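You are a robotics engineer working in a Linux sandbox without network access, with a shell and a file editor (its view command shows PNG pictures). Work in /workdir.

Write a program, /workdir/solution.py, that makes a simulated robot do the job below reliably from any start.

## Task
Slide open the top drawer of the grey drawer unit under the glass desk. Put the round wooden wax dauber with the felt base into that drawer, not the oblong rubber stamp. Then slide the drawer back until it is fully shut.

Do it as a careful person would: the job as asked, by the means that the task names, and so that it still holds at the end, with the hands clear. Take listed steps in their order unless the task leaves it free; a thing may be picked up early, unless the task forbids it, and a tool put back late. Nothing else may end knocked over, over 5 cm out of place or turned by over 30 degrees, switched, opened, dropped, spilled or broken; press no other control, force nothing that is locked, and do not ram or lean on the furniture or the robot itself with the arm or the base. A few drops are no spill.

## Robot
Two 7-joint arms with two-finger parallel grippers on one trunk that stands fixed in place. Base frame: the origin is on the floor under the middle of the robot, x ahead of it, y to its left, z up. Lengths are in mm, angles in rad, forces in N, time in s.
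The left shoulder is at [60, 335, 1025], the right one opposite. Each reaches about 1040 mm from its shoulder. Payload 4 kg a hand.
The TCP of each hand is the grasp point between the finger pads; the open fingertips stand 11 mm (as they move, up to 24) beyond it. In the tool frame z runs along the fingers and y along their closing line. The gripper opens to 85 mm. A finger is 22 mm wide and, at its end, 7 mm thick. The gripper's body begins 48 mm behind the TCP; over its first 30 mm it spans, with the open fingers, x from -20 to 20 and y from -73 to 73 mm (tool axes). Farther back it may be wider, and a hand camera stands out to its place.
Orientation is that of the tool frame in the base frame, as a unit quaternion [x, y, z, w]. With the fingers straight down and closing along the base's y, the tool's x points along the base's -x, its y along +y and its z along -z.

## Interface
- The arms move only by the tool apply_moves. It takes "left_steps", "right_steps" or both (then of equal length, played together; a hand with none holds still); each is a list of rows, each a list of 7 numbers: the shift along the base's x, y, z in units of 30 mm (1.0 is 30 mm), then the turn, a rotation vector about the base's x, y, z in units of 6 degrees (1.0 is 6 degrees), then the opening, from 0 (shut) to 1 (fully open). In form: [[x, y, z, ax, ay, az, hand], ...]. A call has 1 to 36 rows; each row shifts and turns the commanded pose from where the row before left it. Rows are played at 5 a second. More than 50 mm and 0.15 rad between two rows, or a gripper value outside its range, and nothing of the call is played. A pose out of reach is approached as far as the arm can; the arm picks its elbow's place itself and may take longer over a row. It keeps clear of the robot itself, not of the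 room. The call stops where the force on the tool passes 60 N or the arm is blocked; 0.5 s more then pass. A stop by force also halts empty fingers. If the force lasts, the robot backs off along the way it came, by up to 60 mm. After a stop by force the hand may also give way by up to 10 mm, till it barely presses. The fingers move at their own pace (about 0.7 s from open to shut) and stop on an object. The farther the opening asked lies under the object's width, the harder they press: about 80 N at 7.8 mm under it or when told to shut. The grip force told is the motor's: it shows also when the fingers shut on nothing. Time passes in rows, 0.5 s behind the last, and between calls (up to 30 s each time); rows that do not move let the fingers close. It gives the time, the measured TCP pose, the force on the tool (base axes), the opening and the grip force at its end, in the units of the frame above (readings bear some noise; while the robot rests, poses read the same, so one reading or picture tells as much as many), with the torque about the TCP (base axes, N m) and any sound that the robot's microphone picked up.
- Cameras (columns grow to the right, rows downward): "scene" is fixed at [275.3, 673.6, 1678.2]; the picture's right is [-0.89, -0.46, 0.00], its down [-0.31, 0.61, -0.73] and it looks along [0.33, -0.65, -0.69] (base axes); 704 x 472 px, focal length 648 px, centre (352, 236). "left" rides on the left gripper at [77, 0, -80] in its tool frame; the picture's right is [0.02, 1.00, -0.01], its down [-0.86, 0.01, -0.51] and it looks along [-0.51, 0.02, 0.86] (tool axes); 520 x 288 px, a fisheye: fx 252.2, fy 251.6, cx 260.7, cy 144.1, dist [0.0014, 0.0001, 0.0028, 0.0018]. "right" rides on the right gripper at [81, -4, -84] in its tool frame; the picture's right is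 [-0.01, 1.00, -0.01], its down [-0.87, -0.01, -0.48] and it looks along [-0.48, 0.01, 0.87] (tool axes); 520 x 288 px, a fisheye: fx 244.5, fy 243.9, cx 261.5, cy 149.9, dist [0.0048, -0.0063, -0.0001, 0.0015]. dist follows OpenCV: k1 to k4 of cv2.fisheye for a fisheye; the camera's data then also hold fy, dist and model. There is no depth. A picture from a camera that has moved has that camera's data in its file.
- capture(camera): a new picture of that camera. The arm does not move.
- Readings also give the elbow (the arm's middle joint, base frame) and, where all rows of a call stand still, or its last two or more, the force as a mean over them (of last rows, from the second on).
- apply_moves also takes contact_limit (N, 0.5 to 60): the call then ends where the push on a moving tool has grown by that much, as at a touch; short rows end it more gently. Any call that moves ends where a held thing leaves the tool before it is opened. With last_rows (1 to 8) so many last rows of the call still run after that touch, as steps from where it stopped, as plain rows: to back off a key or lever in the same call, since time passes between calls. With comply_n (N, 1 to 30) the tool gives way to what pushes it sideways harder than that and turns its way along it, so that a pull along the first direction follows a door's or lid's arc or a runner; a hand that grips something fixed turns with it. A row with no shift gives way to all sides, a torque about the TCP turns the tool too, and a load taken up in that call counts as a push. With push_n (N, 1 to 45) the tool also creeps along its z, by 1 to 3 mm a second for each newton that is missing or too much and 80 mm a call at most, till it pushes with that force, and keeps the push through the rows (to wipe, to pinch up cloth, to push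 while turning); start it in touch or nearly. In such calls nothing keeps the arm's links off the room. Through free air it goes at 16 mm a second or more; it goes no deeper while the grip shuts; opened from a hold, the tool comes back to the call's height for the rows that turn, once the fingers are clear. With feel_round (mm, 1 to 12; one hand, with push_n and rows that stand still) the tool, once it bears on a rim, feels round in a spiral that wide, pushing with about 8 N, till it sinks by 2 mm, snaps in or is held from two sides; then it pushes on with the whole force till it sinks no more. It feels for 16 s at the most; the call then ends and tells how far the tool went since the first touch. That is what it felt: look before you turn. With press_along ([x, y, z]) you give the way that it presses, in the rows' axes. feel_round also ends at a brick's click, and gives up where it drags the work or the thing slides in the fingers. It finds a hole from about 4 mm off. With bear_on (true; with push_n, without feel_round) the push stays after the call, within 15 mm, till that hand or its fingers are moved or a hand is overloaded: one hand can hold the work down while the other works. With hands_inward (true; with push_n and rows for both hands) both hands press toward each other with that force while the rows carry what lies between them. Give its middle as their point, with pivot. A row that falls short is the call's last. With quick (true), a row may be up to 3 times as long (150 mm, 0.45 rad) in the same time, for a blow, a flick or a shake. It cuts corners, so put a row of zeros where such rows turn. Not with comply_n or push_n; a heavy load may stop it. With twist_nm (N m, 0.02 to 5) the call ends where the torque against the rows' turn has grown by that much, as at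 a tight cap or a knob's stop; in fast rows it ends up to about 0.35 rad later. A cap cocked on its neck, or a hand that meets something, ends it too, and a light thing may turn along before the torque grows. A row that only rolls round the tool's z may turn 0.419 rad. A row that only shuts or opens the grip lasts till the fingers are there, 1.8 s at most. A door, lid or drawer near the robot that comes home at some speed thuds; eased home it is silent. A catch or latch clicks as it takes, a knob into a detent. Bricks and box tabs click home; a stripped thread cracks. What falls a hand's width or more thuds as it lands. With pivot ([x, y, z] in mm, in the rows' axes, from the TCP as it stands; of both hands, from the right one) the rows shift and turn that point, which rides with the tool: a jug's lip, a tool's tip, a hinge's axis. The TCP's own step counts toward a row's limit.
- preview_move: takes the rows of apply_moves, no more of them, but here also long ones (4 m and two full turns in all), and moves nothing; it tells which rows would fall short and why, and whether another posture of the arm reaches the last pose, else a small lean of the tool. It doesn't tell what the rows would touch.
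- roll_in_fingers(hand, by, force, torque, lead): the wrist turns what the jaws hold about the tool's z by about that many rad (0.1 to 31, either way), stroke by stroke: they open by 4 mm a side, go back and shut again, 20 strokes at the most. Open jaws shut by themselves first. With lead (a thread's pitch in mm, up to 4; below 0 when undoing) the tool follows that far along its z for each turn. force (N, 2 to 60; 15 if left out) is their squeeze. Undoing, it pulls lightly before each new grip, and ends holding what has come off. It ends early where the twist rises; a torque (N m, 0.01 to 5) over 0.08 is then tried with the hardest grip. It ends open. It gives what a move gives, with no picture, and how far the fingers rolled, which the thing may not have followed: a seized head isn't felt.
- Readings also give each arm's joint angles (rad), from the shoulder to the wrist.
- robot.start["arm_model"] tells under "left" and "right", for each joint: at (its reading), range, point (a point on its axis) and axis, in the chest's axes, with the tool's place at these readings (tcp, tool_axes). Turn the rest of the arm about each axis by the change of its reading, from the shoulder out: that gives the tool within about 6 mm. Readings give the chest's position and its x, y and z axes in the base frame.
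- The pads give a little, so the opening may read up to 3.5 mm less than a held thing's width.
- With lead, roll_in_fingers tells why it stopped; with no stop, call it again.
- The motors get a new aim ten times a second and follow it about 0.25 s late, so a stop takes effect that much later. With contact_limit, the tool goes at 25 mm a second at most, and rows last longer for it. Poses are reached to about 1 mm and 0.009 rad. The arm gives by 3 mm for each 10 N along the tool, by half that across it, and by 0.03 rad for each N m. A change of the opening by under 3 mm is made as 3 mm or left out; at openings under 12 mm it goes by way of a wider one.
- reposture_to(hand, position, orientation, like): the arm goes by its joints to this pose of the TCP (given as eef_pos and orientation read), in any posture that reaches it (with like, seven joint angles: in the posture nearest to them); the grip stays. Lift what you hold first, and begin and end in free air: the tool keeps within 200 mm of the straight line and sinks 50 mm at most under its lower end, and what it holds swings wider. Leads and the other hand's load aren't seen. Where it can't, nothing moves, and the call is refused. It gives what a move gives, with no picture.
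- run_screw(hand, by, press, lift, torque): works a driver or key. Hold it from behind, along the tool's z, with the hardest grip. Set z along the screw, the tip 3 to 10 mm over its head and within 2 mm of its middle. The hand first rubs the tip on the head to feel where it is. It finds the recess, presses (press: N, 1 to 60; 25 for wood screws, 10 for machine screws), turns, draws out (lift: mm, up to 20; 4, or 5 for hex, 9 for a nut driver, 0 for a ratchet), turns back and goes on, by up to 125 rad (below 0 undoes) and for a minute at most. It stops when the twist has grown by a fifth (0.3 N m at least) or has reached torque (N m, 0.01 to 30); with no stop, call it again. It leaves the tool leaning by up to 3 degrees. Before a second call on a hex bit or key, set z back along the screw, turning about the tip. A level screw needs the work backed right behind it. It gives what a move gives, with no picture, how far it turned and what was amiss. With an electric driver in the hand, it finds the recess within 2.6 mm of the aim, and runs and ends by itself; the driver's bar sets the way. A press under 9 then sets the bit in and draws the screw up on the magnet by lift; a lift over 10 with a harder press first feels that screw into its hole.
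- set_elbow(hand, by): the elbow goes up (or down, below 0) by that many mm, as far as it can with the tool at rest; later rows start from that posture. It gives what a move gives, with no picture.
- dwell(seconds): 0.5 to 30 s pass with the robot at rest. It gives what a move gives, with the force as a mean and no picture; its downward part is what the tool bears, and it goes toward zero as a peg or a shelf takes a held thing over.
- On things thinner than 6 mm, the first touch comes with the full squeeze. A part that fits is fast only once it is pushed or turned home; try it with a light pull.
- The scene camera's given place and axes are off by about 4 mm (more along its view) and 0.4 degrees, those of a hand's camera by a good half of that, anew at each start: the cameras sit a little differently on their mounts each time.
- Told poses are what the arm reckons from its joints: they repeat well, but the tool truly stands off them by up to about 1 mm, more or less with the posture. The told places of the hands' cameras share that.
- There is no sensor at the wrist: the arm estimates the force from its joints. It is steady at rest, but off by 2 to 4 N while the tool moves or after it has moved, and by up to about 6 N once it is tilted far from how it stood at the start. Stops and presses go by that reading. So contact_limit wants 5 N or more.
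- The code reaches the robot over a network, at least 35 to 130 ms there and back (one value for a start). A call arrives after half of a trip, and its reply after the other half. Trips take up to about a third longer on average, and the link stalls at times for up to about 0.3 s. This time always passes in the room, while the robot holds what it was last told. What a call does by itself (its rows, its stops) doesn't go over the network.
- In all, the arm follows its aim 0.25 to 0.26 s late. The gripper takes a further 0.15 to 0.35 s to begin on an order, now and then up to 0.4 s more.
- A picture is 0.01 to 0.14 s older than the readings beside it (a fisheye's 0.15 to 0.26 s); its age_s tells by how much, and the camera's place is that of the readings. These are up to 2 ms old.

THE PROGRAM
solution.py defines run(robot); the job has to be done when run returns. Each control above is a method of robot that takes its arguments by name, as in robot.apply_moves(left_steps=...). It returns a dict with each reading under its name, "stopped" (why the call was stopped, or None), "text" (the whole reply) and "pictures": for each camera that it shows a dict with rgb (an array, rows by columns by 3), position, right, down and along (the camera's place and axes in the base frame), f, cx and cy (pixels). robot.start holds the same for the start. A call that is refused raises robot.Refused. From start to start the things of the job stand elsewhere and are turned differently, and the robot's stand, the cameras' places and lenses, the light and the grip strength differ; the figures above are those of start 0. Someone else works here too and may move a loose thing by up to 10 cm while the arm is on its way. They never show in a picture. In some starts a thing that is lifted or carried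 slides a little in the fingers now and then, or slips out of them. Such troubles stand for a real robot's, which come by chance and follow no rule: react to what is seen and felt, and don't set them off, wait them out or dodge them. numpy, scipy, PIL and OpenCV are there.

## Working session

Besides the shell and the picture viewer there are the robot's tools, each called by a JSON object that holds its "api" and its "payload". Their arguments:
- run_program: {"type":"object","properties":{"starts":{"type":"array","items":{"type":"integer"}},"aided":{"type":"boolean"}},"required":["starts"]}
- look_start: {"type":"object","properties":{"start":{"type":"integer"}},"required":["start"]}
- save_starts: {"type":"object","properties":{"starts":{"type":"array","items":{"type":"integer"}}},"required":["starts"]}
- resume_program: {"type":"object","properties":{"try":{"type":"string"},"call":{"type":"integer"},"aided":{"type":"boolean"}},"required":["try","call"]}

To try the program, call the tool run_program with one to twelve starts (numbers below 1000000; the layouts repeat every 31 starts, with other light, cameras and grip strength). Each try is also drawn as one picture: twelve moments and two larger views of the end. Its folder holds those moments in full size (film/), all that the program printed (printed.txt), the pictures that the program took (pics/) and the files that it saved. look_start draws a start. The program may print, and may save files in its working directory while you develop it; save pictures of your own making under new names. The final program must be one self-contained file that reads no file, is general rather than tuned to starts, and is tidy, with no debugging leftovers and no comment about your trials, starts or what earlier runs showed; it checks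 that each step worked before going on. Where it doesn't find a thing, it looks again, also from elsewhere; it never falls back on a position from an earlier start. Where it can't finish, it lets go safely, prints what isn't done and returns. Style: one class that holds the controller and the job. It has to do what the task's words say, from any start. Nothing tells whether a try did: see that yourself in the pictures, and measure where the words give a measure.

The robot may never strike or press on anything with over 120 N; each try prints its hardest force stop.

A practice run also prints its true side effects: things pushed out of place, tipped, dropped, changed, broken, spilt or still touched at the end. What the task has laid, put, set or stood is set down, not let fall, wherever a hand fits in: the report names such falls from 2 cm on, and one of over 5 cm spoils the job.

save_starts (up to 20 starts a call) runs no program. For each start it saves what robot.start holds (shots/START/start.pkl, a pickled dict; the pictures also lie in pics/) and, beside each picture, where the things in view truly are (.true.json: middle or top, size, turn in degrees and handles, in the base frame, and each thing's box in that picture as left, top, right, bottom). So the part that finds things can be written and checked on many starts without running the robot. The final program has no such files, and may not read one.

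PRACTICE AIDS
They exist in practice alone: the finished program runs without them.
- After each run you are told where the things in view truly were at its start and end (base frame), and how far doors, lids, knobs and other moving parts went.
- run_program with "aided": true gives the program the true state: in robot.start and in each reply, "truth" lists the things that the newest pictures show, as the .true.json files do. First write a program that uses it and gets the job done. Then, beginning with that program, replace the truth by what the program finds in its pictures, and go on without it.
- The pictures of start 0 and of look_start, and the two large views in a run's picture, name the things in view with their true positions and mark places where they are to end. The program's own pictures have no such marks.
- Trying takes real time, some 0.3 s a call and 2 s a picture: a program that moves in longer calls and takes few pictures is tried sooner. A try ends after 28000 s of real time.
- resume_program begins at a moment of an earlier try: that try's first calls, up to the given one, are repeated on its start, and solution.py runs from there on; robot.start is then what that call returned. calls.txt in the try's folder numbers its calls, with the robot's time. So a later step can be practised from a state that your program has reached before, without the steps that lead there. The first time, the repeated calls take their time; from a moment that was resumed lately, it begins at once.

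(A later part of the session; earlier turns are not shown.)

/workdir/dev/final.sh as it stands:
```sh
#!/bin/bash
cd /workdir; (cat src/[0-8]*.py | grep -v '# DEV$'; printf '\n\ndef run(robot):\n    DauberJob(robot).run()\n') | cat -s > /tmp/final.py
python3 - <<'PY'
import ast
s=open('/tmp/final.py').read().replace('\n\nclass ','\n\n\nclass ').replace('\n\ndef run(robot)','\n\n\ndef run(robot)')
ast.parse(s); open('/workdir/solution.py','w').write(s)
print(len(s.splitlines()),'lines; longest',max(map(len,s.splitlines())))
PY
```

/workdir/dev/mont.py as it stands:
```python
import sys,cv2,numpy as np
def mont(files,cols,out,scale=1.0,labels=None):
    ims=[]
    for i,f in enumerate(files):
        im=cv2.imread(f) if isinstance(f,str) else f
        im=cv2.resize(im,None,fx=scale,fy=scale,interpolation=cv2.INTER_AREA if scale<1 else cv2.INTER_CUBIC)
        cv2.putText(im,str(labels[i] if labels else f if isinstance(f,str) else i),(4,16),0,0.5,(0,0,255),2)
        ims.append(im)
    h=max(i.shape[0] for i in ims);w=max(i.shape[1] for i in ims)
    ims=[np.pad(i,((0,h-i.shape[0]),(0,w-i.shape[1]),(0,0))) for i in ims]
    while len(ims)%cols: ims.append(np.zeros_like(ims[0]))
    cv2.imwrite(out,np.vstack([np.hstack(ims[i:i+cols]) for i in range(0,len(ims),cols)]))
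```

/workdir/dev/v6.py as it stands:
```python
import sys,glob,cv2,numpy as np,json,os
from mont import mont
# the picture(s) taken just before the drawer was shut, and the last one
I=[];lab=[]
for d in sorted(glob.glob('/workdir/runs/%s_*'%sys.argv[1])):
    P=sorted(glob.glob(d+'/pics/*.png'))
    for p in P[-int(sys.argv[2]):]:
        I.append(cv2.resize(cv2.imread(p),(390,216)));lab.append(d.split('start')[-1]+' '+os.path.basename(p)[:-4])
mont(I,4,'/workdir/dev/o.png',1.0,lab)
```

View /workdir/dev/o.png

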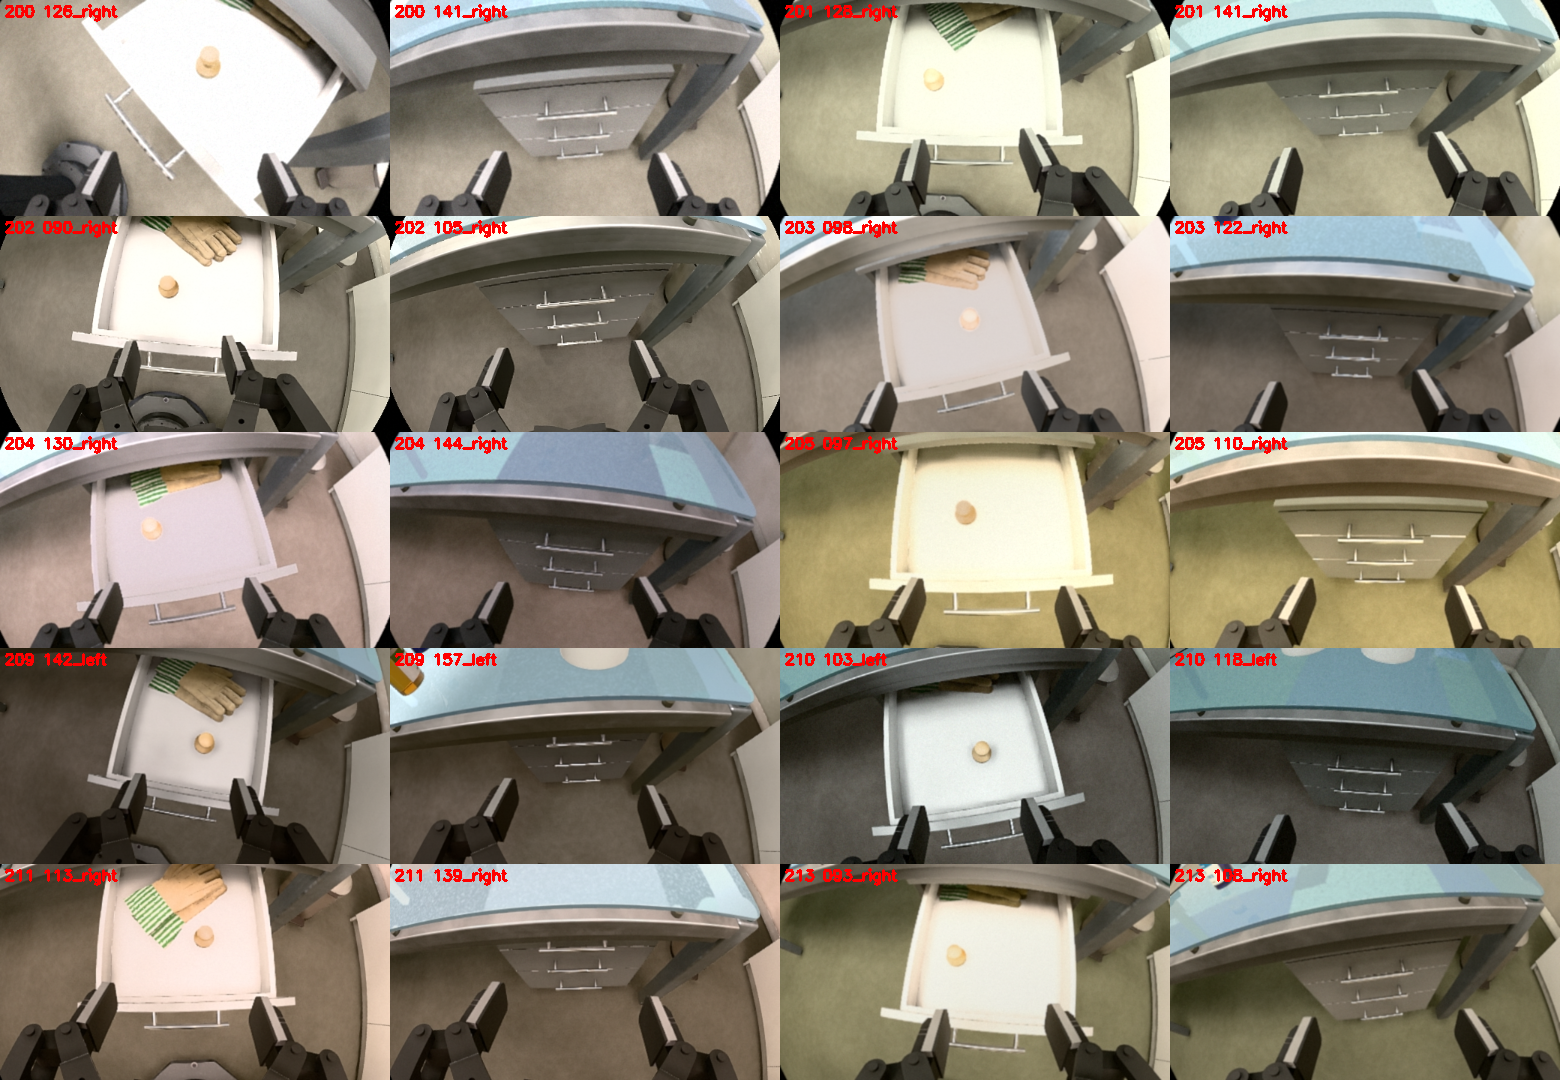

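```bash
cd /workdir && bash dev/final.sh && grep -c 'dbg\|DEV\|pickle\|open(' solution.py; md5sum solution.py; cp -r src /tmp/src_022
```

```text
1361 lines; longest 120
0
c23b5dd0c3eb1320a839135bd7392779  solution.py
```

{"api": "run_program", "payload": {"starts": [214,215,4017,5230,7777,12345,23456,34567,45678,56790]}}

```text
start 214: the program ran to its end; ended at 299 s after 100 calls; force stops 0; side effects: none; picture: runs/022_start214/film.png
truly, at the start (base frame, mm): top drawer unit drawer middle [991.0, -183.0, 457.0], slid to 0.0 (shut 0.0, open 481.0); felt wax dauber middle [821.0, 300.0, 753.0], turned 116.0 degrees
truly, at the end (base frame, mm): top drawer unit drawer middle [991.0, -183.0, 457.0], slid to 0.0 (shut 0.0, open 481.0); felt wax dauber middle [928.0, -122.0, 469.0], turned 106.0 degrees
truly, parts that move: top drawer unit drawer slides from 0 (shut) to 481 (open) mm: 0 at the start, 0 to 298.7 on the way, 0 at the end; middle drawer unit drawer slides from 0 (shut) to 481 (open) mm: 0 at the start, 0 to 0 on the way, 0 at the end; bottom drawer unit drawer slides from 0 (shut) to 481 (open) mm: 0 at the start, 0 to 0 on the way, 0 at the end

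start 215: the program ran to its end; ended at 319 s after 109 calls; force stops 0; side effects: none; picture: runs/022_start215/film.png
truly, at the start (base frame, mm): top drawer unit drawer middle [1025.0, -113.0, 498.0], slid to 0.0 (shut 0.0, open 449.0); felt wax dauber middle [937.0, 63.0, 779.0], turned 27.0 degrees; lab beaker middle [898.0, 251.0, 801.0], turned -44.0 degrees
truly, at the end (base frame, mm): top drawer unit drawer middle [1025.0, -113.0, 498.0], slid to 0.0 (shut 0.0, open 449.0)
truly, parts that move: top drawer unit drawer slides from 0 (shut) to 449 (open) mm: 0 at the start, 0 to 306.1 on the way, 0 at the end; middle drawer unit drawer slides from 0 (shut) to 449 (open) mm: 0 at the start, 0 to 0 on the way, 0 at the end

start 4017: the program ran to its end; ended at 297 s after 105 calls; force stops 0; side effects: none; picture: runs/022_start4017/film.png
truly, at the start (base frame, mm): top drawer unit drawer middle [1027.0, -116.0, 496.0], slid to 0.0 (shut 0.0, open 502.0); felt wax dauber middle [773.0, 54.0, 768.0], turned -150.0 degrees
truly, at the end (base frame, mm): top drawer unit drawer middle [1027.0, -116.0, 496.0], slid to 0.0 (shut 0.0, open 502.0); felt wax dauber middle [951.0, -63.0, 508.0], turned -154.0 degrees
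truly, parts that move: top drawer unit drawer slides from 0 (shut) to 502 (open) mm: 0 at the start, 0 to 310.8 on the way, 0 at the end; middle drawer unit drawer slides from 0 (shut) to 502 (open) mm: 0 at the start, 0 to 0 on the way, 0 at the end

start 5230: the program ran to its end; ended at 257 s after 94 calls; force stops 0; side effects: none; picture: runs/022_start5230/film.png
truly, at the start (base frame, mm): top drawer unit drawer middle [1034.0, -82.0, 433.0], slid to -0.0 (shut 0.0, open 459.0); felt wax dauber middle [944.0, 222.0, 685.0], turned 10.0 degrees; bore oil refill bottle cap middle [817.0, 191.0, 779.0], turned -95.0 degrees; bore oil refill bottle middle [817.0, 191.0, 723.0], turned -95.0 degrees
truly, at the end (base frame, mm): top drawer unit drawer middle [1034.0, -82.0, 433.0], slid to 0.0 (shut 0.0, open 459.0); felt wax dauber middle [985.0, -94.0, 444.0], turned -14.0 degrees
truly, parts that move: top drawer unit drawer slides from 0 (shut) to 459 (open) mm: -0 at the start, -0 to 282.2 on the way, 0 at the end; middle drawer unit drawer slides from 0 (shut) to 459 (open) mm: 0 at the start, 0 to 0 on the way, 0 at the end; bottom drawer unit drawer slides from 0 (shut) to 459 (open) mm: 0 at the start, 0 to 0 on the way, 0 at the end

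start 7777: the program ran to its end; ended at 268 s after 98 calls; force stops 0; side effects: none; picture: runs/022_start7777/film.png
truly, at the start (base frame, mm): top drawer unit drawer middle [1037.0, -123.0, 490.0], slid to 0.0 (shut 0.0, open 450.0); felt wax dauber middle [814.0, 48.0, 769.0], turned 93.0 degrees; bath concentrate bottle cap middle [943.0, 163.0, 876.0], turned -129.0 degrees
truly, at the end (base frame, mm): top drawer unit drawer middle [1037.0, -123.0, 490.0], slid to 0.1 (shut 0.0, open 450.0); felt wax dauber middle [990.0, -91.0, 502.0], turned 121.0 degrees
truly, parts that move: top drawer unit drawer slides from 0 (shut) to 450 (open) mm: 0 at the start, 0 to 300.1 on the way, 0.1 at the end; middle drawer unit drawer slides from 0 (shut) to 450 (open) mm: 0 at the start, 0 to 0 on the way, 0 at the end; bottom drawer unit drawer slides from 0 (shut) to 450 (open) mm: 0 at the start, 0 to 0 on the way, 0 at the end

start 12345: the program ran to its end; ended at 269 s after 92 calls; force stops 0; side effects: none; picture: runs/022_start12345/film.png
truly, at the start (base frame, mm): top drawer unit drawer middle [997.0, -124.0, 496.0], slid to 0.0 (shut 0.0, open 444.0); felt wax dauber middle [954.0, 292.0, 790.0], turned 1.0 degrees
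truly, at the end (base frame, mm): top drawer unit drawer middle [997.0, -124.0, 496.0], slid to 0.1 (shut 0.0, open 444.0); felt wax dauber middle [952.0, -94.0, 508.0], turned -31.0 degrees
truly, parts that move: top drawer unit drawer slides from 0 (shut) to 444 (open) mm: 0 at the start, 0 to 297.1 on the way, 0.1 at the end; middle drawer unit drawer slides from 0 (shut) to 444 (open) mm: 0 at the start, 0 to 0 on the way, 0 at the end

start 23456: the program ran to its end; ended at 345 s after 123 calls; force stops 0; side effects: none; picture: runs/022_start23456/film.png
truly, at the start (base frame, mm): top drawer unit drawer middle [969.0, -208.0, 568.0], slid to 0.0 (shut 0.0, open 501.0); felt wax dauber middle [916.0, 80.0, 885.0], turned 82.0 degrees
truly, at the end (base frame, mm): top drawer unit drawer middle [969.0, -208.0, 568.0], slid to 0.0 (shut 0.0, open 501.0); felt wax dauber middle [875.0, -263.0, 585.0], turned 67.0 degrees
truly, parts that move: top drawer unit drawer slides from 0 (shut) to 501 (open) mm: 0 at the start, 0 to 300.5 on the way, 0 at the end; middle drawer unit drawer slides from 0 (shut) to 501 (open) mm: 0 at the start, 0 to 0 on the way, 0 at the end

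start 34567: the program ran to its end; ended at 281 s after 104 calls; force stops 0; side effects: none; picture: runs/022_start34567/film.png
truly, at the start (base frame, mm): top drawer unit drawer middle [1040.0, -195.0, 514.0], slid to 0.0 (shut 0.0, open 417.0); felt wax dauber middle [933.0, -93.0, 812.0], turned 168.0 degrees
truly, at the end (base frame, mm): top drawer unit drawer middle [1040.0, -195.0, 514.0], slid to 0.0 (shut 0.0, open 417.0); felt wax dauber middle [1033.0, -149.0, 530.0], turned -179.0 degrees
truly, parts that move: top drawer unit drawer slides from 0 (shut) to 417 (open) mm: 0 at the start, 0 to 324.4 on the way, 0 at the end; middle drawer unit drawer slides from 0 (shut) to 417 (open) mm: 0 at the start, 0 to 0 on the way, 0 at the end; spray bottle trigger turns from 0 (shut) to 20 (open) degrees: -0 at the start, -0 to -0 on the way, -0 at the end

start 45678: the program ran to its end; ended at 275 s after 87 calls; force stops 0; side effects: none; picture: runs/022_start45678/film.png
truly, at the start (base frame, mm): top drawer unit drawer middle [1010.0, -118.0, 531.0], slid to 0.0 (shut 0.0, open 455.0); felt wax dauber middle [744.0, 106.0, 851.0], turned -164.0 degrees; bath concentrate bottle cap middle [773.0, 240.0, 969.0], turned -85.0 degrees; bath concentrate bottle middle [773.0, 240.0, 899.0], turned -85.0 degrees
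truly, at the end (base frame, mm): top drawer unit drawer middle [1010.0, -118.0, 531.0], slid to 0.0 (shut 0.0, open 455.0); felt wax dauber middle [944.0, -31.0, 544.0], turned -165.0 degrees
truly, parts that move: top drawer unit drawer slides from 0 (shut) to 455 (open) mm: 0 at the start, 0 to 297.6 on the way, 0 at the end; middle drawer unit drawer slides from 0 (shut) to 455 (open) mm: 0 at the start, 0 to 0 on the way, 0 at the end

start 56790: the program ran to its end; ended at 261 s after 88 calls; force stops 0; side effects: none; picture: runs/022_start56790/film.png
truly, at the start (base frame, mm): top drawer unit drawer middle [1025.0, -113.0, 498.0], slid to 0.0 (shut 0.0, open 449.0); felt wax dauber middle [937.0, 64.0, 779.0], turned 27.0 degrees; lab beaker middle [898.0, 252.0, 801.0], turned -44.0 degrees
truly, at the end (base frame, mm): top drawer unit drawer middle [1025.0, -113.0, 498.0], slid to 0.0 (shut 0.0, open 449.0); felt wax dauber middle [997.0, -80.0, 511.0], turned 22.0 degrees
truly, parts that move: top drawer unit drawer slides from 0 (shut) to 449 (open) mm: 0 at the start, 0 to 290.8 on the way, 0 at the end; middle drawer unit drawer slides from 0 (shut) to 449 (open) mm: 0 at the start, 0 to 0 on the way, 0 at the end
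```

```bash
cd /workdir && for d in runs/022_*; do echo "${d##*start}: printed=[$(cat $d/printed.txt 2>/dev/null)] slips=$(grep -c 'left the tool' $d/calls.txt)"; done; head -5 runs/022_start215/calls.txt; sed -n 45,75p runs/022_start215/calls.txt | cut -c1-200; cd dev; python3 v6.py 022 2
```

```text
12345: printed=[] slips=0
214: printed=[] slips=0
215: printed=[] slips=0
23456: printed=[] slips=0
34567: printed=[] slips=0
4017: printed=[] slips=0
45678: printed=[] slips=0
5230: printed=[] slips=0
56790: printed=[] slips=0
7777: printed=[] slips=0
1 7.1 s reposture_to
2 13.8 s reposture_to
3 19.8 s reposture_to
4 19.9 s capture
5 23.0 s reposture_to
45 143.5 s reposture_to
46 143.6 s capture
47 150.1 s reposture_to
48 152.9 s reposture_to
49 169.4 s reposture_to
50 172.0 s reposture_to
51 174.6 s reposture_to
52 176.0 s apply_moves
53 176.1 s capture
54 179.3 s apply_moves
55 179.4 s capture
56 182.1 s apply_moves
57 182.2 s capture
58 184.4 s apply_moves
59 186.1 s apply_moves
60 188.6 s apply_moves
61 190.4 s apply_moves
62 191.6 s apply_moves
63 193.0 s apply_moves
64 194.0 s apply_moves
65 195.8 s apply_moves
66 197.2 s apply_moves
67 200.3 s reposture_to
68 202.7 s reposture_to
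69 202.8 s capture
70 205.5 s reposture_to
71 205.5 s capture
72 209.5 s reposture_to
73 209.6 s capture
74 227.5 s reposture_to
75 230.2 s reposture_to
```

View /workdir/dev/o.png

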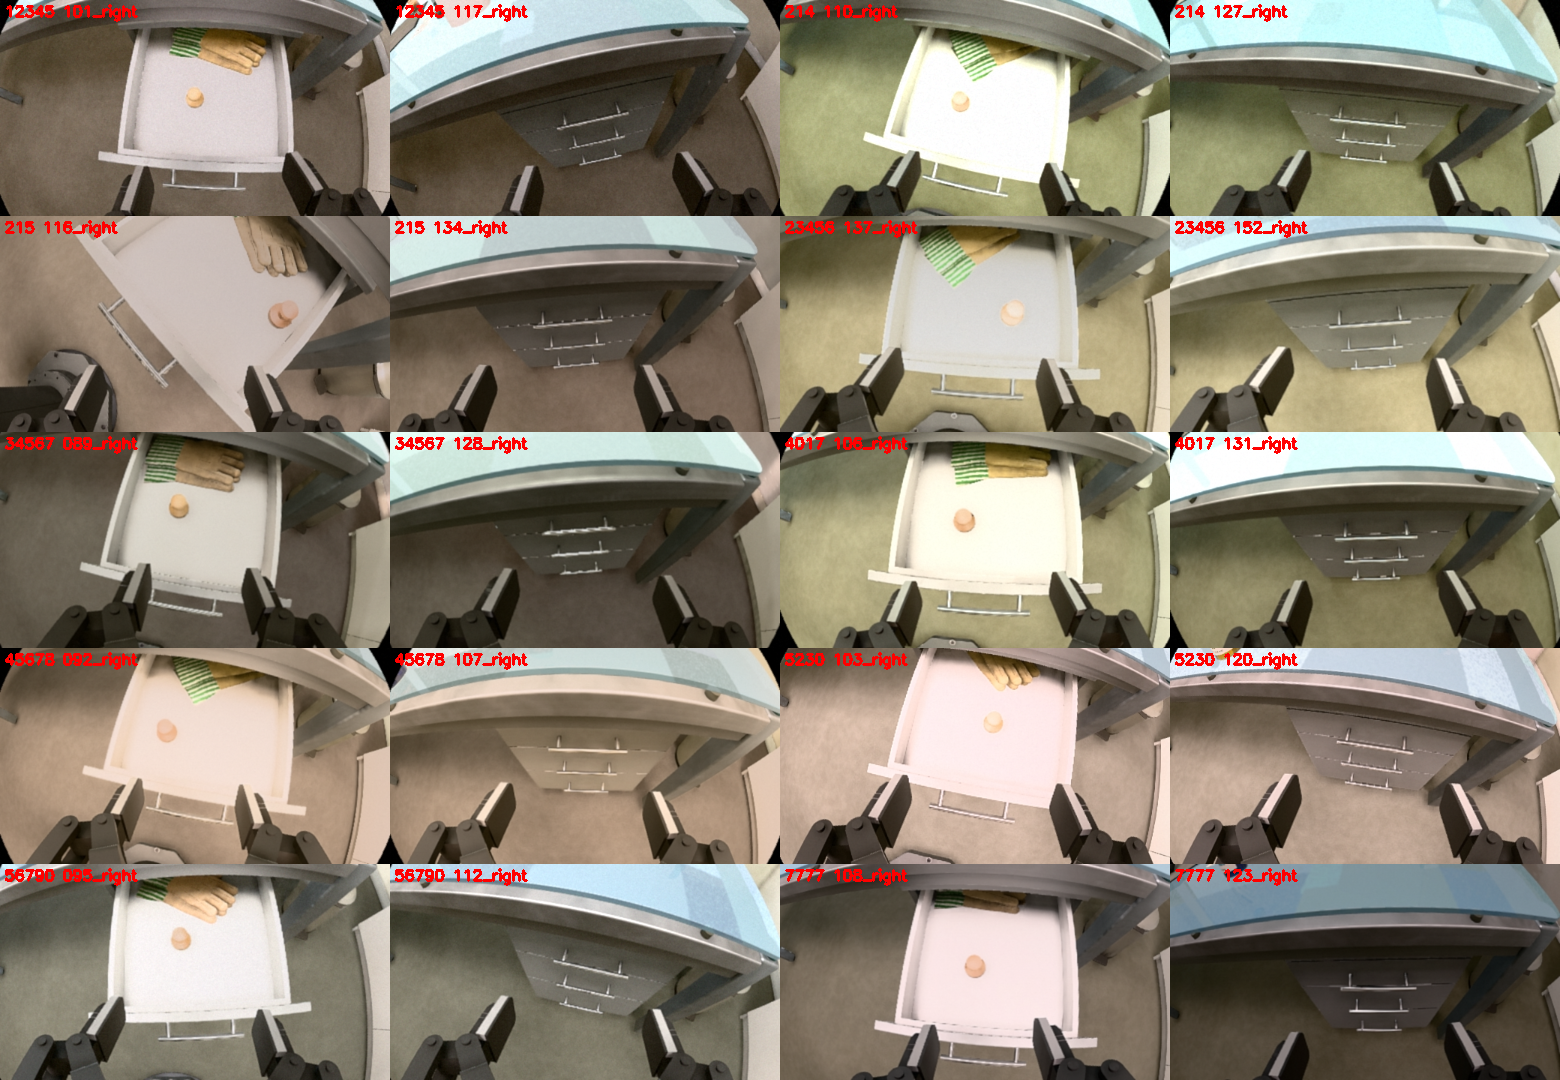

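View /workdir/runs/022_start215/film.png

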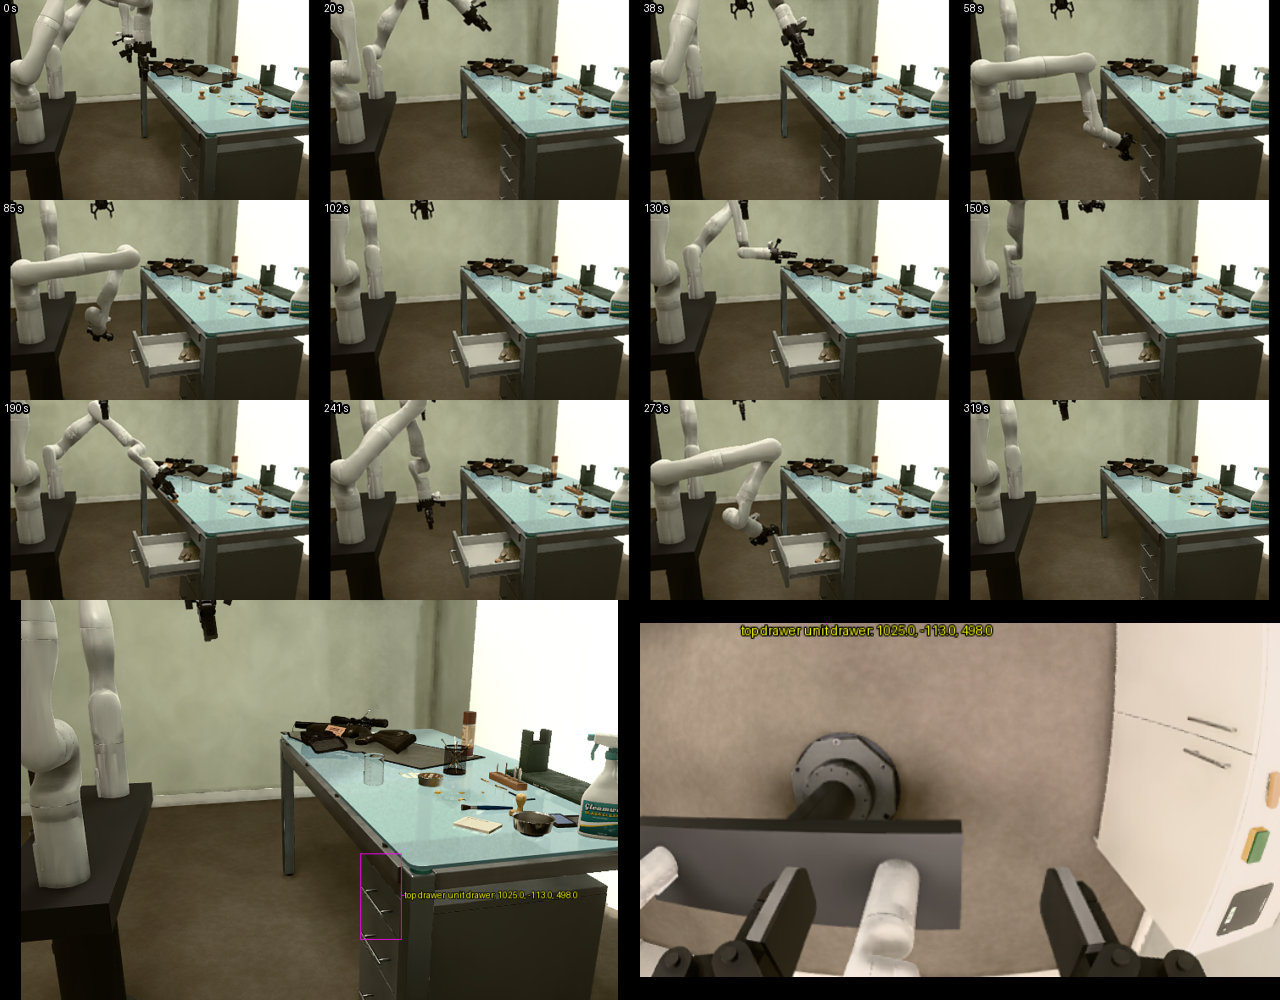

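{"api": "run_program", "payload": {"starts": [31003,31004,31005,31009,31010,31011,31021,31023,31026,31030]}}

```text
start 31003: the program ran to its end; ended at 257 s after 86 calls; force stops 0; side effects: none; picture: runs/023_start31003/film.png
truly, at the start (base frame, mm): top drawer unit drawer middle [1014.0, -263.0, 458.0], slid to 0.0 (shut 0.0, open 456.0); felt wax dauber middle [915.0, 54.0, 730.0], turned -103.0 degrees
truly, at the end (base frame, mm): top drawer unit drawer middle [1014.0, -263.0, 458.0], slid to -0.0 (shut 0.0, open 456.0); felt wax dauber middle [986.0, -216.0, 470.0], turned -132.0 degrees
truly, parts that move: top drawer unit drawer slides from 0 (shut) to 456 (open) mm: 0 at the start, 0 to 288.9 on the way, -0 at the end; middle drawer unit drawer slides from 0 (shut) to 456 (open) mm: 0 at the start, 0 to 0 on the way, 0 at the end; bottom drawer unit drawer slides from 0 (shut) to 456 (open) mm: 0 at the start, 0 to 0 on the way, 0 at the end

start 31004: the program ran to its end; ended at 361 s after 117 calls; force stops 0; side effects: none; picture: runs/023_start31004/film.png
truly, at the start (base frame, mm): top drawer unit drawer middle [1027.0, -77.0, 527.0], slid to 0.0 (shut 0.0, open 446.0); felt wax dauber middle [933.0, 348.0, 862.0], turned -1.0 degrees; bore oil refill bottle cap middle [815.0, 309.0, 983.0], turned -41.0 degrees
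truly, at the end (base frame, mm): top drawer unit drawer middle [1027.0, -77.0, 527.0], slid to 0.0 (shut 0.0, open 446.0); felt wax dauber middle [988.0, -35.0, 540.0], turned -64.0 degrees
truly, parts that move: top drawer unit drawer slides from 0 (shut) to 446 (open) mm: 0 at the start, 0 to 333.4 on the way, 0 at the end; middle drawer unit drawer slides from 0 (shut) to 446 (open) mm: 0 at the start, 0 to 0 on the way, 0 at the end

start 31005: the program ran to its end; ended at 459 s after 163 calls; force stops 0; side effects: none; picture: runs/023_start31005/film.png
truly, at the start (base frame, mm): top drawer unit drawer middle [1006.0, -232.0, 480.0], slid to 0.0 (shut 0.0, open 390.0); felt wax dauber middle [856.0, 157.0, 743.0], turned 49.0 degrees; bore oil refill bottle cap middle [821.0, -4.0, 845.0], turned -88.0 degrees
truly, at the end (base frame, mm): top drawer unit drawer middle [1006.0, -232.0, 480.0], slid to 0.1 (shut 0.0, open 390.0); felt wax dauber middle [986.0, -198.0, 492.0], turned 26.0 degrees
truly, parts that move: top drawer unit drawer slides from 0 (shut) to 390 (open) mm: 0 at the start, 0 to 301.9 on the way, 0.1 at the end; middle drawer unit drawer slides from 0 (shut) to 390 (open) mm: 0 at the start, 0 to 0 on the way, 0 at the end; bottom drawer unit drawer slides from 0 (shut) to 390 (open) mm: 0 at the start, 0 to 0 on the way, 0 at the end; kit case lid turns from 0 (shut) to 200 (open) degrees: 189.6 at the start, 189.6 to 189.6 on the way, 189.6 at the end

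start 31009: the program ran to its end; ended at 255 s after 88 calls; force stops 0; side effects: none; picture: runs/023_start31009/film.png
truly, at the start (base frame, mm): top drawer unit drawer middle [1031.0, -30.0, 515.0], slid to -0.0 (shut 0.0, open 512.0); felt wax dauber middle [971.0, 285.0, 854.0], turned -93.0 degrees
truly, at the end (base frame, mm): top drawer unit drawer middle [1031.0, -30.0, 515.0], slid to 0.0 (shut 0.0, open 512.0); felt wax dauber middle [961.0, -28.0, 529.0], turned -118.0 degrees
truly, parts that move: top drawer unit drawer slides from 0 (shut) to 512 (open) mm: -0 at the start, -0 to 287.6 on the way, 0 at the end; middle drawer unit drawer slides from 0 (shut) to 512 (open) mm: 0 at the start, 0 to 0 on the way, 0 at the end

start 31010: the program ran to its end; ended at 265 s after 91 calls; force stops 0; side effects: none; picture: runs/023_start31010/film.png
truly, at the start (base frame, mm): top drawer unit drawer middle [684.0, 743.0, 424.0], slid to 0.0 (shut 0.0, open 394.0); felt wax dauber middle [300.0, 754.0, 690.0], turned 149.0 degrees; kitchen roll middle [506.0, 715.0, 770.0], turned -61.0 degrees; bore oil refill bottle cap middle [390.0, 908.0, 786.0], turned 154.0 degrees; bore oil refill bottle middle [390.0, 908.0, 729.0], turned 154.0 degrees; bath concentrate bottle cap middle [245.0, 913.0, 786.0], turned -112.0 degrees
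truly, at the end (base frame, mm): top drawer unit drawer middle [684.0, 743.0, 424.0], slid to 0.0 (shut 0.0, open 394.0)
truly, parts that move: top drawer unit drawer slides from 0 (shut) to 394 (open) mm: 0 at the start, 0 to 329 on the way, 0 at the end; middle drawer unit drawer slides from 0 (shut) to 394 (open) mm: 0 at the start, 0 to 0 on the way, 0 at the end; bottom drawer unit drawer slides from 0 (shut) to 394 (open) mm: 0 at the start, 0 to 0 on the way, 0 at the end

start 31011: the program ran to its end; ended at 314 s after 109 calls; force stops 0; side effects: none; picture: runs/023_start31011/film.png
truly, at the start (base frame, mm): top drawer unit drawer middle [919.0, 524.0, 452.0], slid to 0.0 (shut 0.0, open 422.0); felt wax dauber middle [739.0, 463.0, 699.0], turned -56.0 degrees; kitchen roll middle [664.0, 616.0, 778.0], turned 102.0 degrees; bore oil refill bottle cap middle [809.0, 570.0, 794.0], turned -166.0 degrees
truly, at the end (base frame, mm): top drawer unit drawer middle [919.0, 524.0, 452.0], slid to -0.0 (shut 0.0, open 422.0)
truly, parts that move: top drawer unit drawer slides from 0 (shut) to 422 (open) mm: 0 at the start, 0 to 293.8 on the way, -0 at the end; middle drawer unit drawer slides from 0 (shut) to 422 (open) mm: 0 at the start, 0 to 0 on the way, 0 at the end; bottom drawer unit drawer slides from 0 (shut) to 422 (open) mm: 0 at the start, 0 to 0 on the way, 0 at the end

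start 31021: the program ran to its end; ended at 288 s after 96 calls; force stops 0; side effects: none; picture: runs/023_start31021/film.png
truly, at the start (base frame, mm): top drawer unit drawer middle [1025.0, -56.0, 543.0], slid to 0.0 (shut 0.0, open 433.0); felt wax dauber middle [850.0, 353.0, 864.0], turned -20.0 degrees
truly, at the end (base frame, mm): top drawer unit drawer middle [1025.0, -56.0, 543.0], slid to 0.1 (shut 0.0, open 433.0); felt wax dauber middle [996.0, -146.0, 561.0], turned -93.0 degrees
truly, parts that move: top drawer unit drawer slides from 0 (shut) to 433 (open) mm: 0 at the start, 0 to 336.7 on the way, 0.1 at the end; middle drawer unit drawer slides from 0 (shut) to 433 (open) mm: 0 at the start, 0 to 0 on the way, 0 at the end

start 31023: the program ran to its end; ended at 256 s after 91 calls; force stops 0; side effects: none; picture: runs/023_start31023/film.png
truly, at the start (base frame, mm): top drawer unit drawer middle [864.0, 551.0, 494.0], slid to 0.0 (shut 0.0, open 392.0); felt wax dauber middle [707.0, 632.0, 762.0], turned 94.0 degrees; bore oil refill bottle cap middle [595.0, 534.0, 866.0], turned 3.0 degrees; bore oil refill bottle middle [595.0, 534.0, 804.0], turned 3.0 degrees; kitchen roll middle [562.0, 782.0, 849.0], turned 42.0 degrees; kitchen roll middle [811.0, 510.0, 849.0], turned -62.0 degrees; stock wax tin lid middle [688.0, 831.0, 759.0], turned 11.0 degrees; stock wax tin middle [688.0, 831.0, 748.0], turned 11.0 degrees; cleaning patch middle [584.0, 896.0, 737.0], its own corners [[554.0, 911.0, 739.0], [604.0, 868.0, 737.0], [615.0, 880.0, 737.0], [565.0, 923.0, 737.0]], 100% lying open; gun cloth middle [824.0, 737.0, 737.0], its own corners [[718.0, 739.0, 738.0], [819.0,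 635.0, 738.0], [926.0, 734.0, 737.0], [824.0, 838.0, 738.0]], 100% lying open
truly, at the end (base frame, mm): top drawer unit drawer middle [864.0, 551.0, 494.0], slid to 0.0 (shut 0.0, open 392.0); bore oil refill bottle cap middle [595.0, 534.0, 866.0], turned 3.0 degrees
truly, parts that move: top drawer unit drawer slides from 0 (shut) to 392 (open) mm: 0 at the start, 0 to 325.3 on the way, 0 at the end; middle drawer unit drawer slides from 0 (shut) to 392 (open) mm: 0 at the start, 0 to 0 on the way, 0 at the end; bottom drawer unit drawer slides from 0 (shut) to 392 (open) mm: 0 at the start, 0 to 0 on the way, 0 at the end

start 31026: the program ran to its end; ended at 240 s after 86 calls; force stops 0; side effects: none; picture: runs/023_start31026/film.png
truly, at the start (base frame, mm): top drawer unit drawer middle [704.0, 777.0, 408.0], slid to 0.0 (shut 0.0, open 434.0); felt wax dauber middle [283.0, 1003.0, 680.0], turned 62.0 degrees; kitchen roll middle [391.0, 853.0, 761.0], turned -69.0 degrees
truly, at the end (base frame, mm): top drawer unit drawer middle [704.0, 777.0, 408.0], slid to -0.0 (shut 0.0, open 434.0)
truly, parts that move: top drawer unit drawer slides from 0 (shut) to 434 (open) mm: 0 at the start, 0 to 297.4 on the way, -0 at the end; middle drawer unit drawer slides from 0 (shut) to 434 (open) mm: 0 at the start, 0 to 0 on the way, 0 at the end; bottom drawer unit drawer slides from 0 (shut) to 434 (open) mm: 0 at the start, 0 to 0 on the way, 0 at the end; kit case lid turns from 0 (shut) to 200 (open) degrees: 189.6 at the start, 189.6 to 189.6 on the way, 189.6 at the end

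start 31030: the program ran to its end; ended at 416 s after 147 calls; force stops 0; side effects: none; picture: runs/023_start31030/film.png
truly, at the start (base frame, mm): top drawer unit drawer middle [962.0, -171.0, 444.0], slid to 0.0 (shut 0.0, open 448.0); felt wax dauber middle [876.0, 244.0, 688.0], turned -90.0 degrees; bath concentrate bottle cap middle [775.0, 112.0, 785.0], turned -91.0 degrees; bath concentrate bottle middle [775.0, 112.0, 728.0], turned -91.0 degrees; kitchen roll middle [853.0, -4.0, 769.0], turned -114.0 degrees
truly, at the end (base frame, mm): top drawer unit drawer middle [962.0, -171.0, 444.0], slid to 0.0 (shut 0.0, open 448.0); felt wax dauber middle [893.0, -91.0, 455.0], turned -170.0 degrees
truly, parts that move: top drawer unit drawer slides from 0 (shut) to 448 (open) mm: 0 at the start, 0 to 271.3 on the way, 0 at the end; middle drawer unit drawer slides from 0 (shut) to 448 (open) mm: 0 at the start, 0 to 0 on the way, 0 at the end; bottom drawer unit drawer slides from 0 (shut) to 448 (open) mm: 0 at the start, 0 to 0 on the way, 0 at the end; kit case lid turns from 0 (shut) to 200 (open) degrees: 189.6 at the start, 189.6 to 189.6 on the way, 189.6 at the end
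```

```bash
cd /workdir && for d in runs/02[23]_*; do echo "${d##*start} [$(cat $d/printed.txt 2>/dev/null)] $(awk '{printf "%s", substr($4,1,1)}' $d/calls.txt | sed 's/r\+/./g')"; done; cd dev; python3 v6.py 023 2
```

```text
12345 [] .c.c.c.c.aaaaaaa.c.c.c.c.c.c.c.acacacaaaaaaaaaaa.c.aaaaaaaaa.c.
214 [] .c.c.c.c.aaaaaaa.aaaaaaa.c.c.c.c.c.c.c.acacacaaaaaaaaaaa.c.aaaaaaaaa.c.
215 [] .c.c.c.c.aaaaaaa.c.c.c.c.c.c.c.acacacaaaaaaaaa.c.c.c.c.c.c.c.c.aaaaaaaaa.c.
23456 [] .c.c.c.c.aaaaaaa.c.c.c.c.c.c.c.acaca.c.c.c.c.c.c.acacacaaaaaaaaaaa.c.aaaaaaaaa.c.
34567 [] .c.c.c.c.aaaaaaa.c.c.c.c.c.c.c.acacacaaaaaaaaaaa.c.aaaaaaaaaaaaaaa.aaaaaaaaa.c.
4017 [] .c.c.c.c.aaaaaaa.aaaaaaa.c.c.c.c.c.c.c.acacacaaaaaaaaaaa.c.aaaaaaa.aaaaaaaaa.c.
45678 [] .c.c.c.c.aaaaaaa.c.c.c.c.c.c.c.acacacaaaaaaaaaaa.c.aaaaaaaaa.c.
5230 [] .c.c.c.c.aaaaaaa.c.c.c.c.c.c.c.acacacaaaaaaaaaaa.c.aaaaaaaaa.c.
56790 [] .c.c.c.c.aaaaaaa.c.c.c.c.c.c.c.acacacaaaaaaaaaaa.c.aaaaaaaaa.c.
7777 [] .c.c.c.c.aaaaaaa.c.c.c.c.c.c.c.acacacaaaaaaaaaaa.c.aaaaaaaaa.c.
31003 [] .c.c.c.c.aaaaaaa.c.c.c.c.c.c.c.acacacaaaaaaaaaaa.c.aaaaaaaaa.c.
31004 [] .c.c.c.c.aaaaaaa.c.c.c.c.c.c.c.acaca.c.c.c.c.c.c.acacacaaaaaaaaaaa.c.aaaaaaaaa.c.
31005 [] .c.c.c.c.aaaaaaa.c.c.c.c.c.c.c.acaca.c.c.c.c.c.c.acacacaaaaaaaaa.c.c.c.c.c.c.acacacaaaaaaaaaaa.c.aaaaaaa.aaaaaaaaa.c.
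31009 [] .c.c.c.c.aaaaaaa.c.c.c.c.c.c.c.acacacaaaaaaaaaaa.c.aaaaaaaaa.c.
31010 [] .c.c.c.c.aaaaaaa.c.c.c.c.c.c.c.acacacaaaaaaaaaaa.c.aaaaaaaaa.c.
31011 [] .c.c.c.c.aaaaaaa.c.c.c.c.c.c.c.acacacaaaaaaaaa.c.c.c.c.c.c.c.c.aaaaaaaaa.c.
31021 [] .c.c.c.c.aaaaaaa.c.c.c.c.c.c.c.acacacaaaaaaaaaaa.c.aaaaaaa.aaaaaaaaa.c.
31023 [] .c.c.c.c.aaaaaaa.c.c.c.c.c.c.c.acacacaaaaaaaaaaa.c.aaaaaaaaa.c.
31026 [] .c.c.c.c.aaaaaaa.c.c.c.c.c.c.c.acacacaaaaaaaaaaa.c.aaaaaaaaa.c.
31030 [] .c.c.c.c.aaaaaaa.aaaaaaa.c.c.c.c.c.c.c.acacacaaaaaa.c.c.c.c.c.c.acacacaaaaaaaaaaa.c.aaaaaaa.aaaaaaaaa.c.
```

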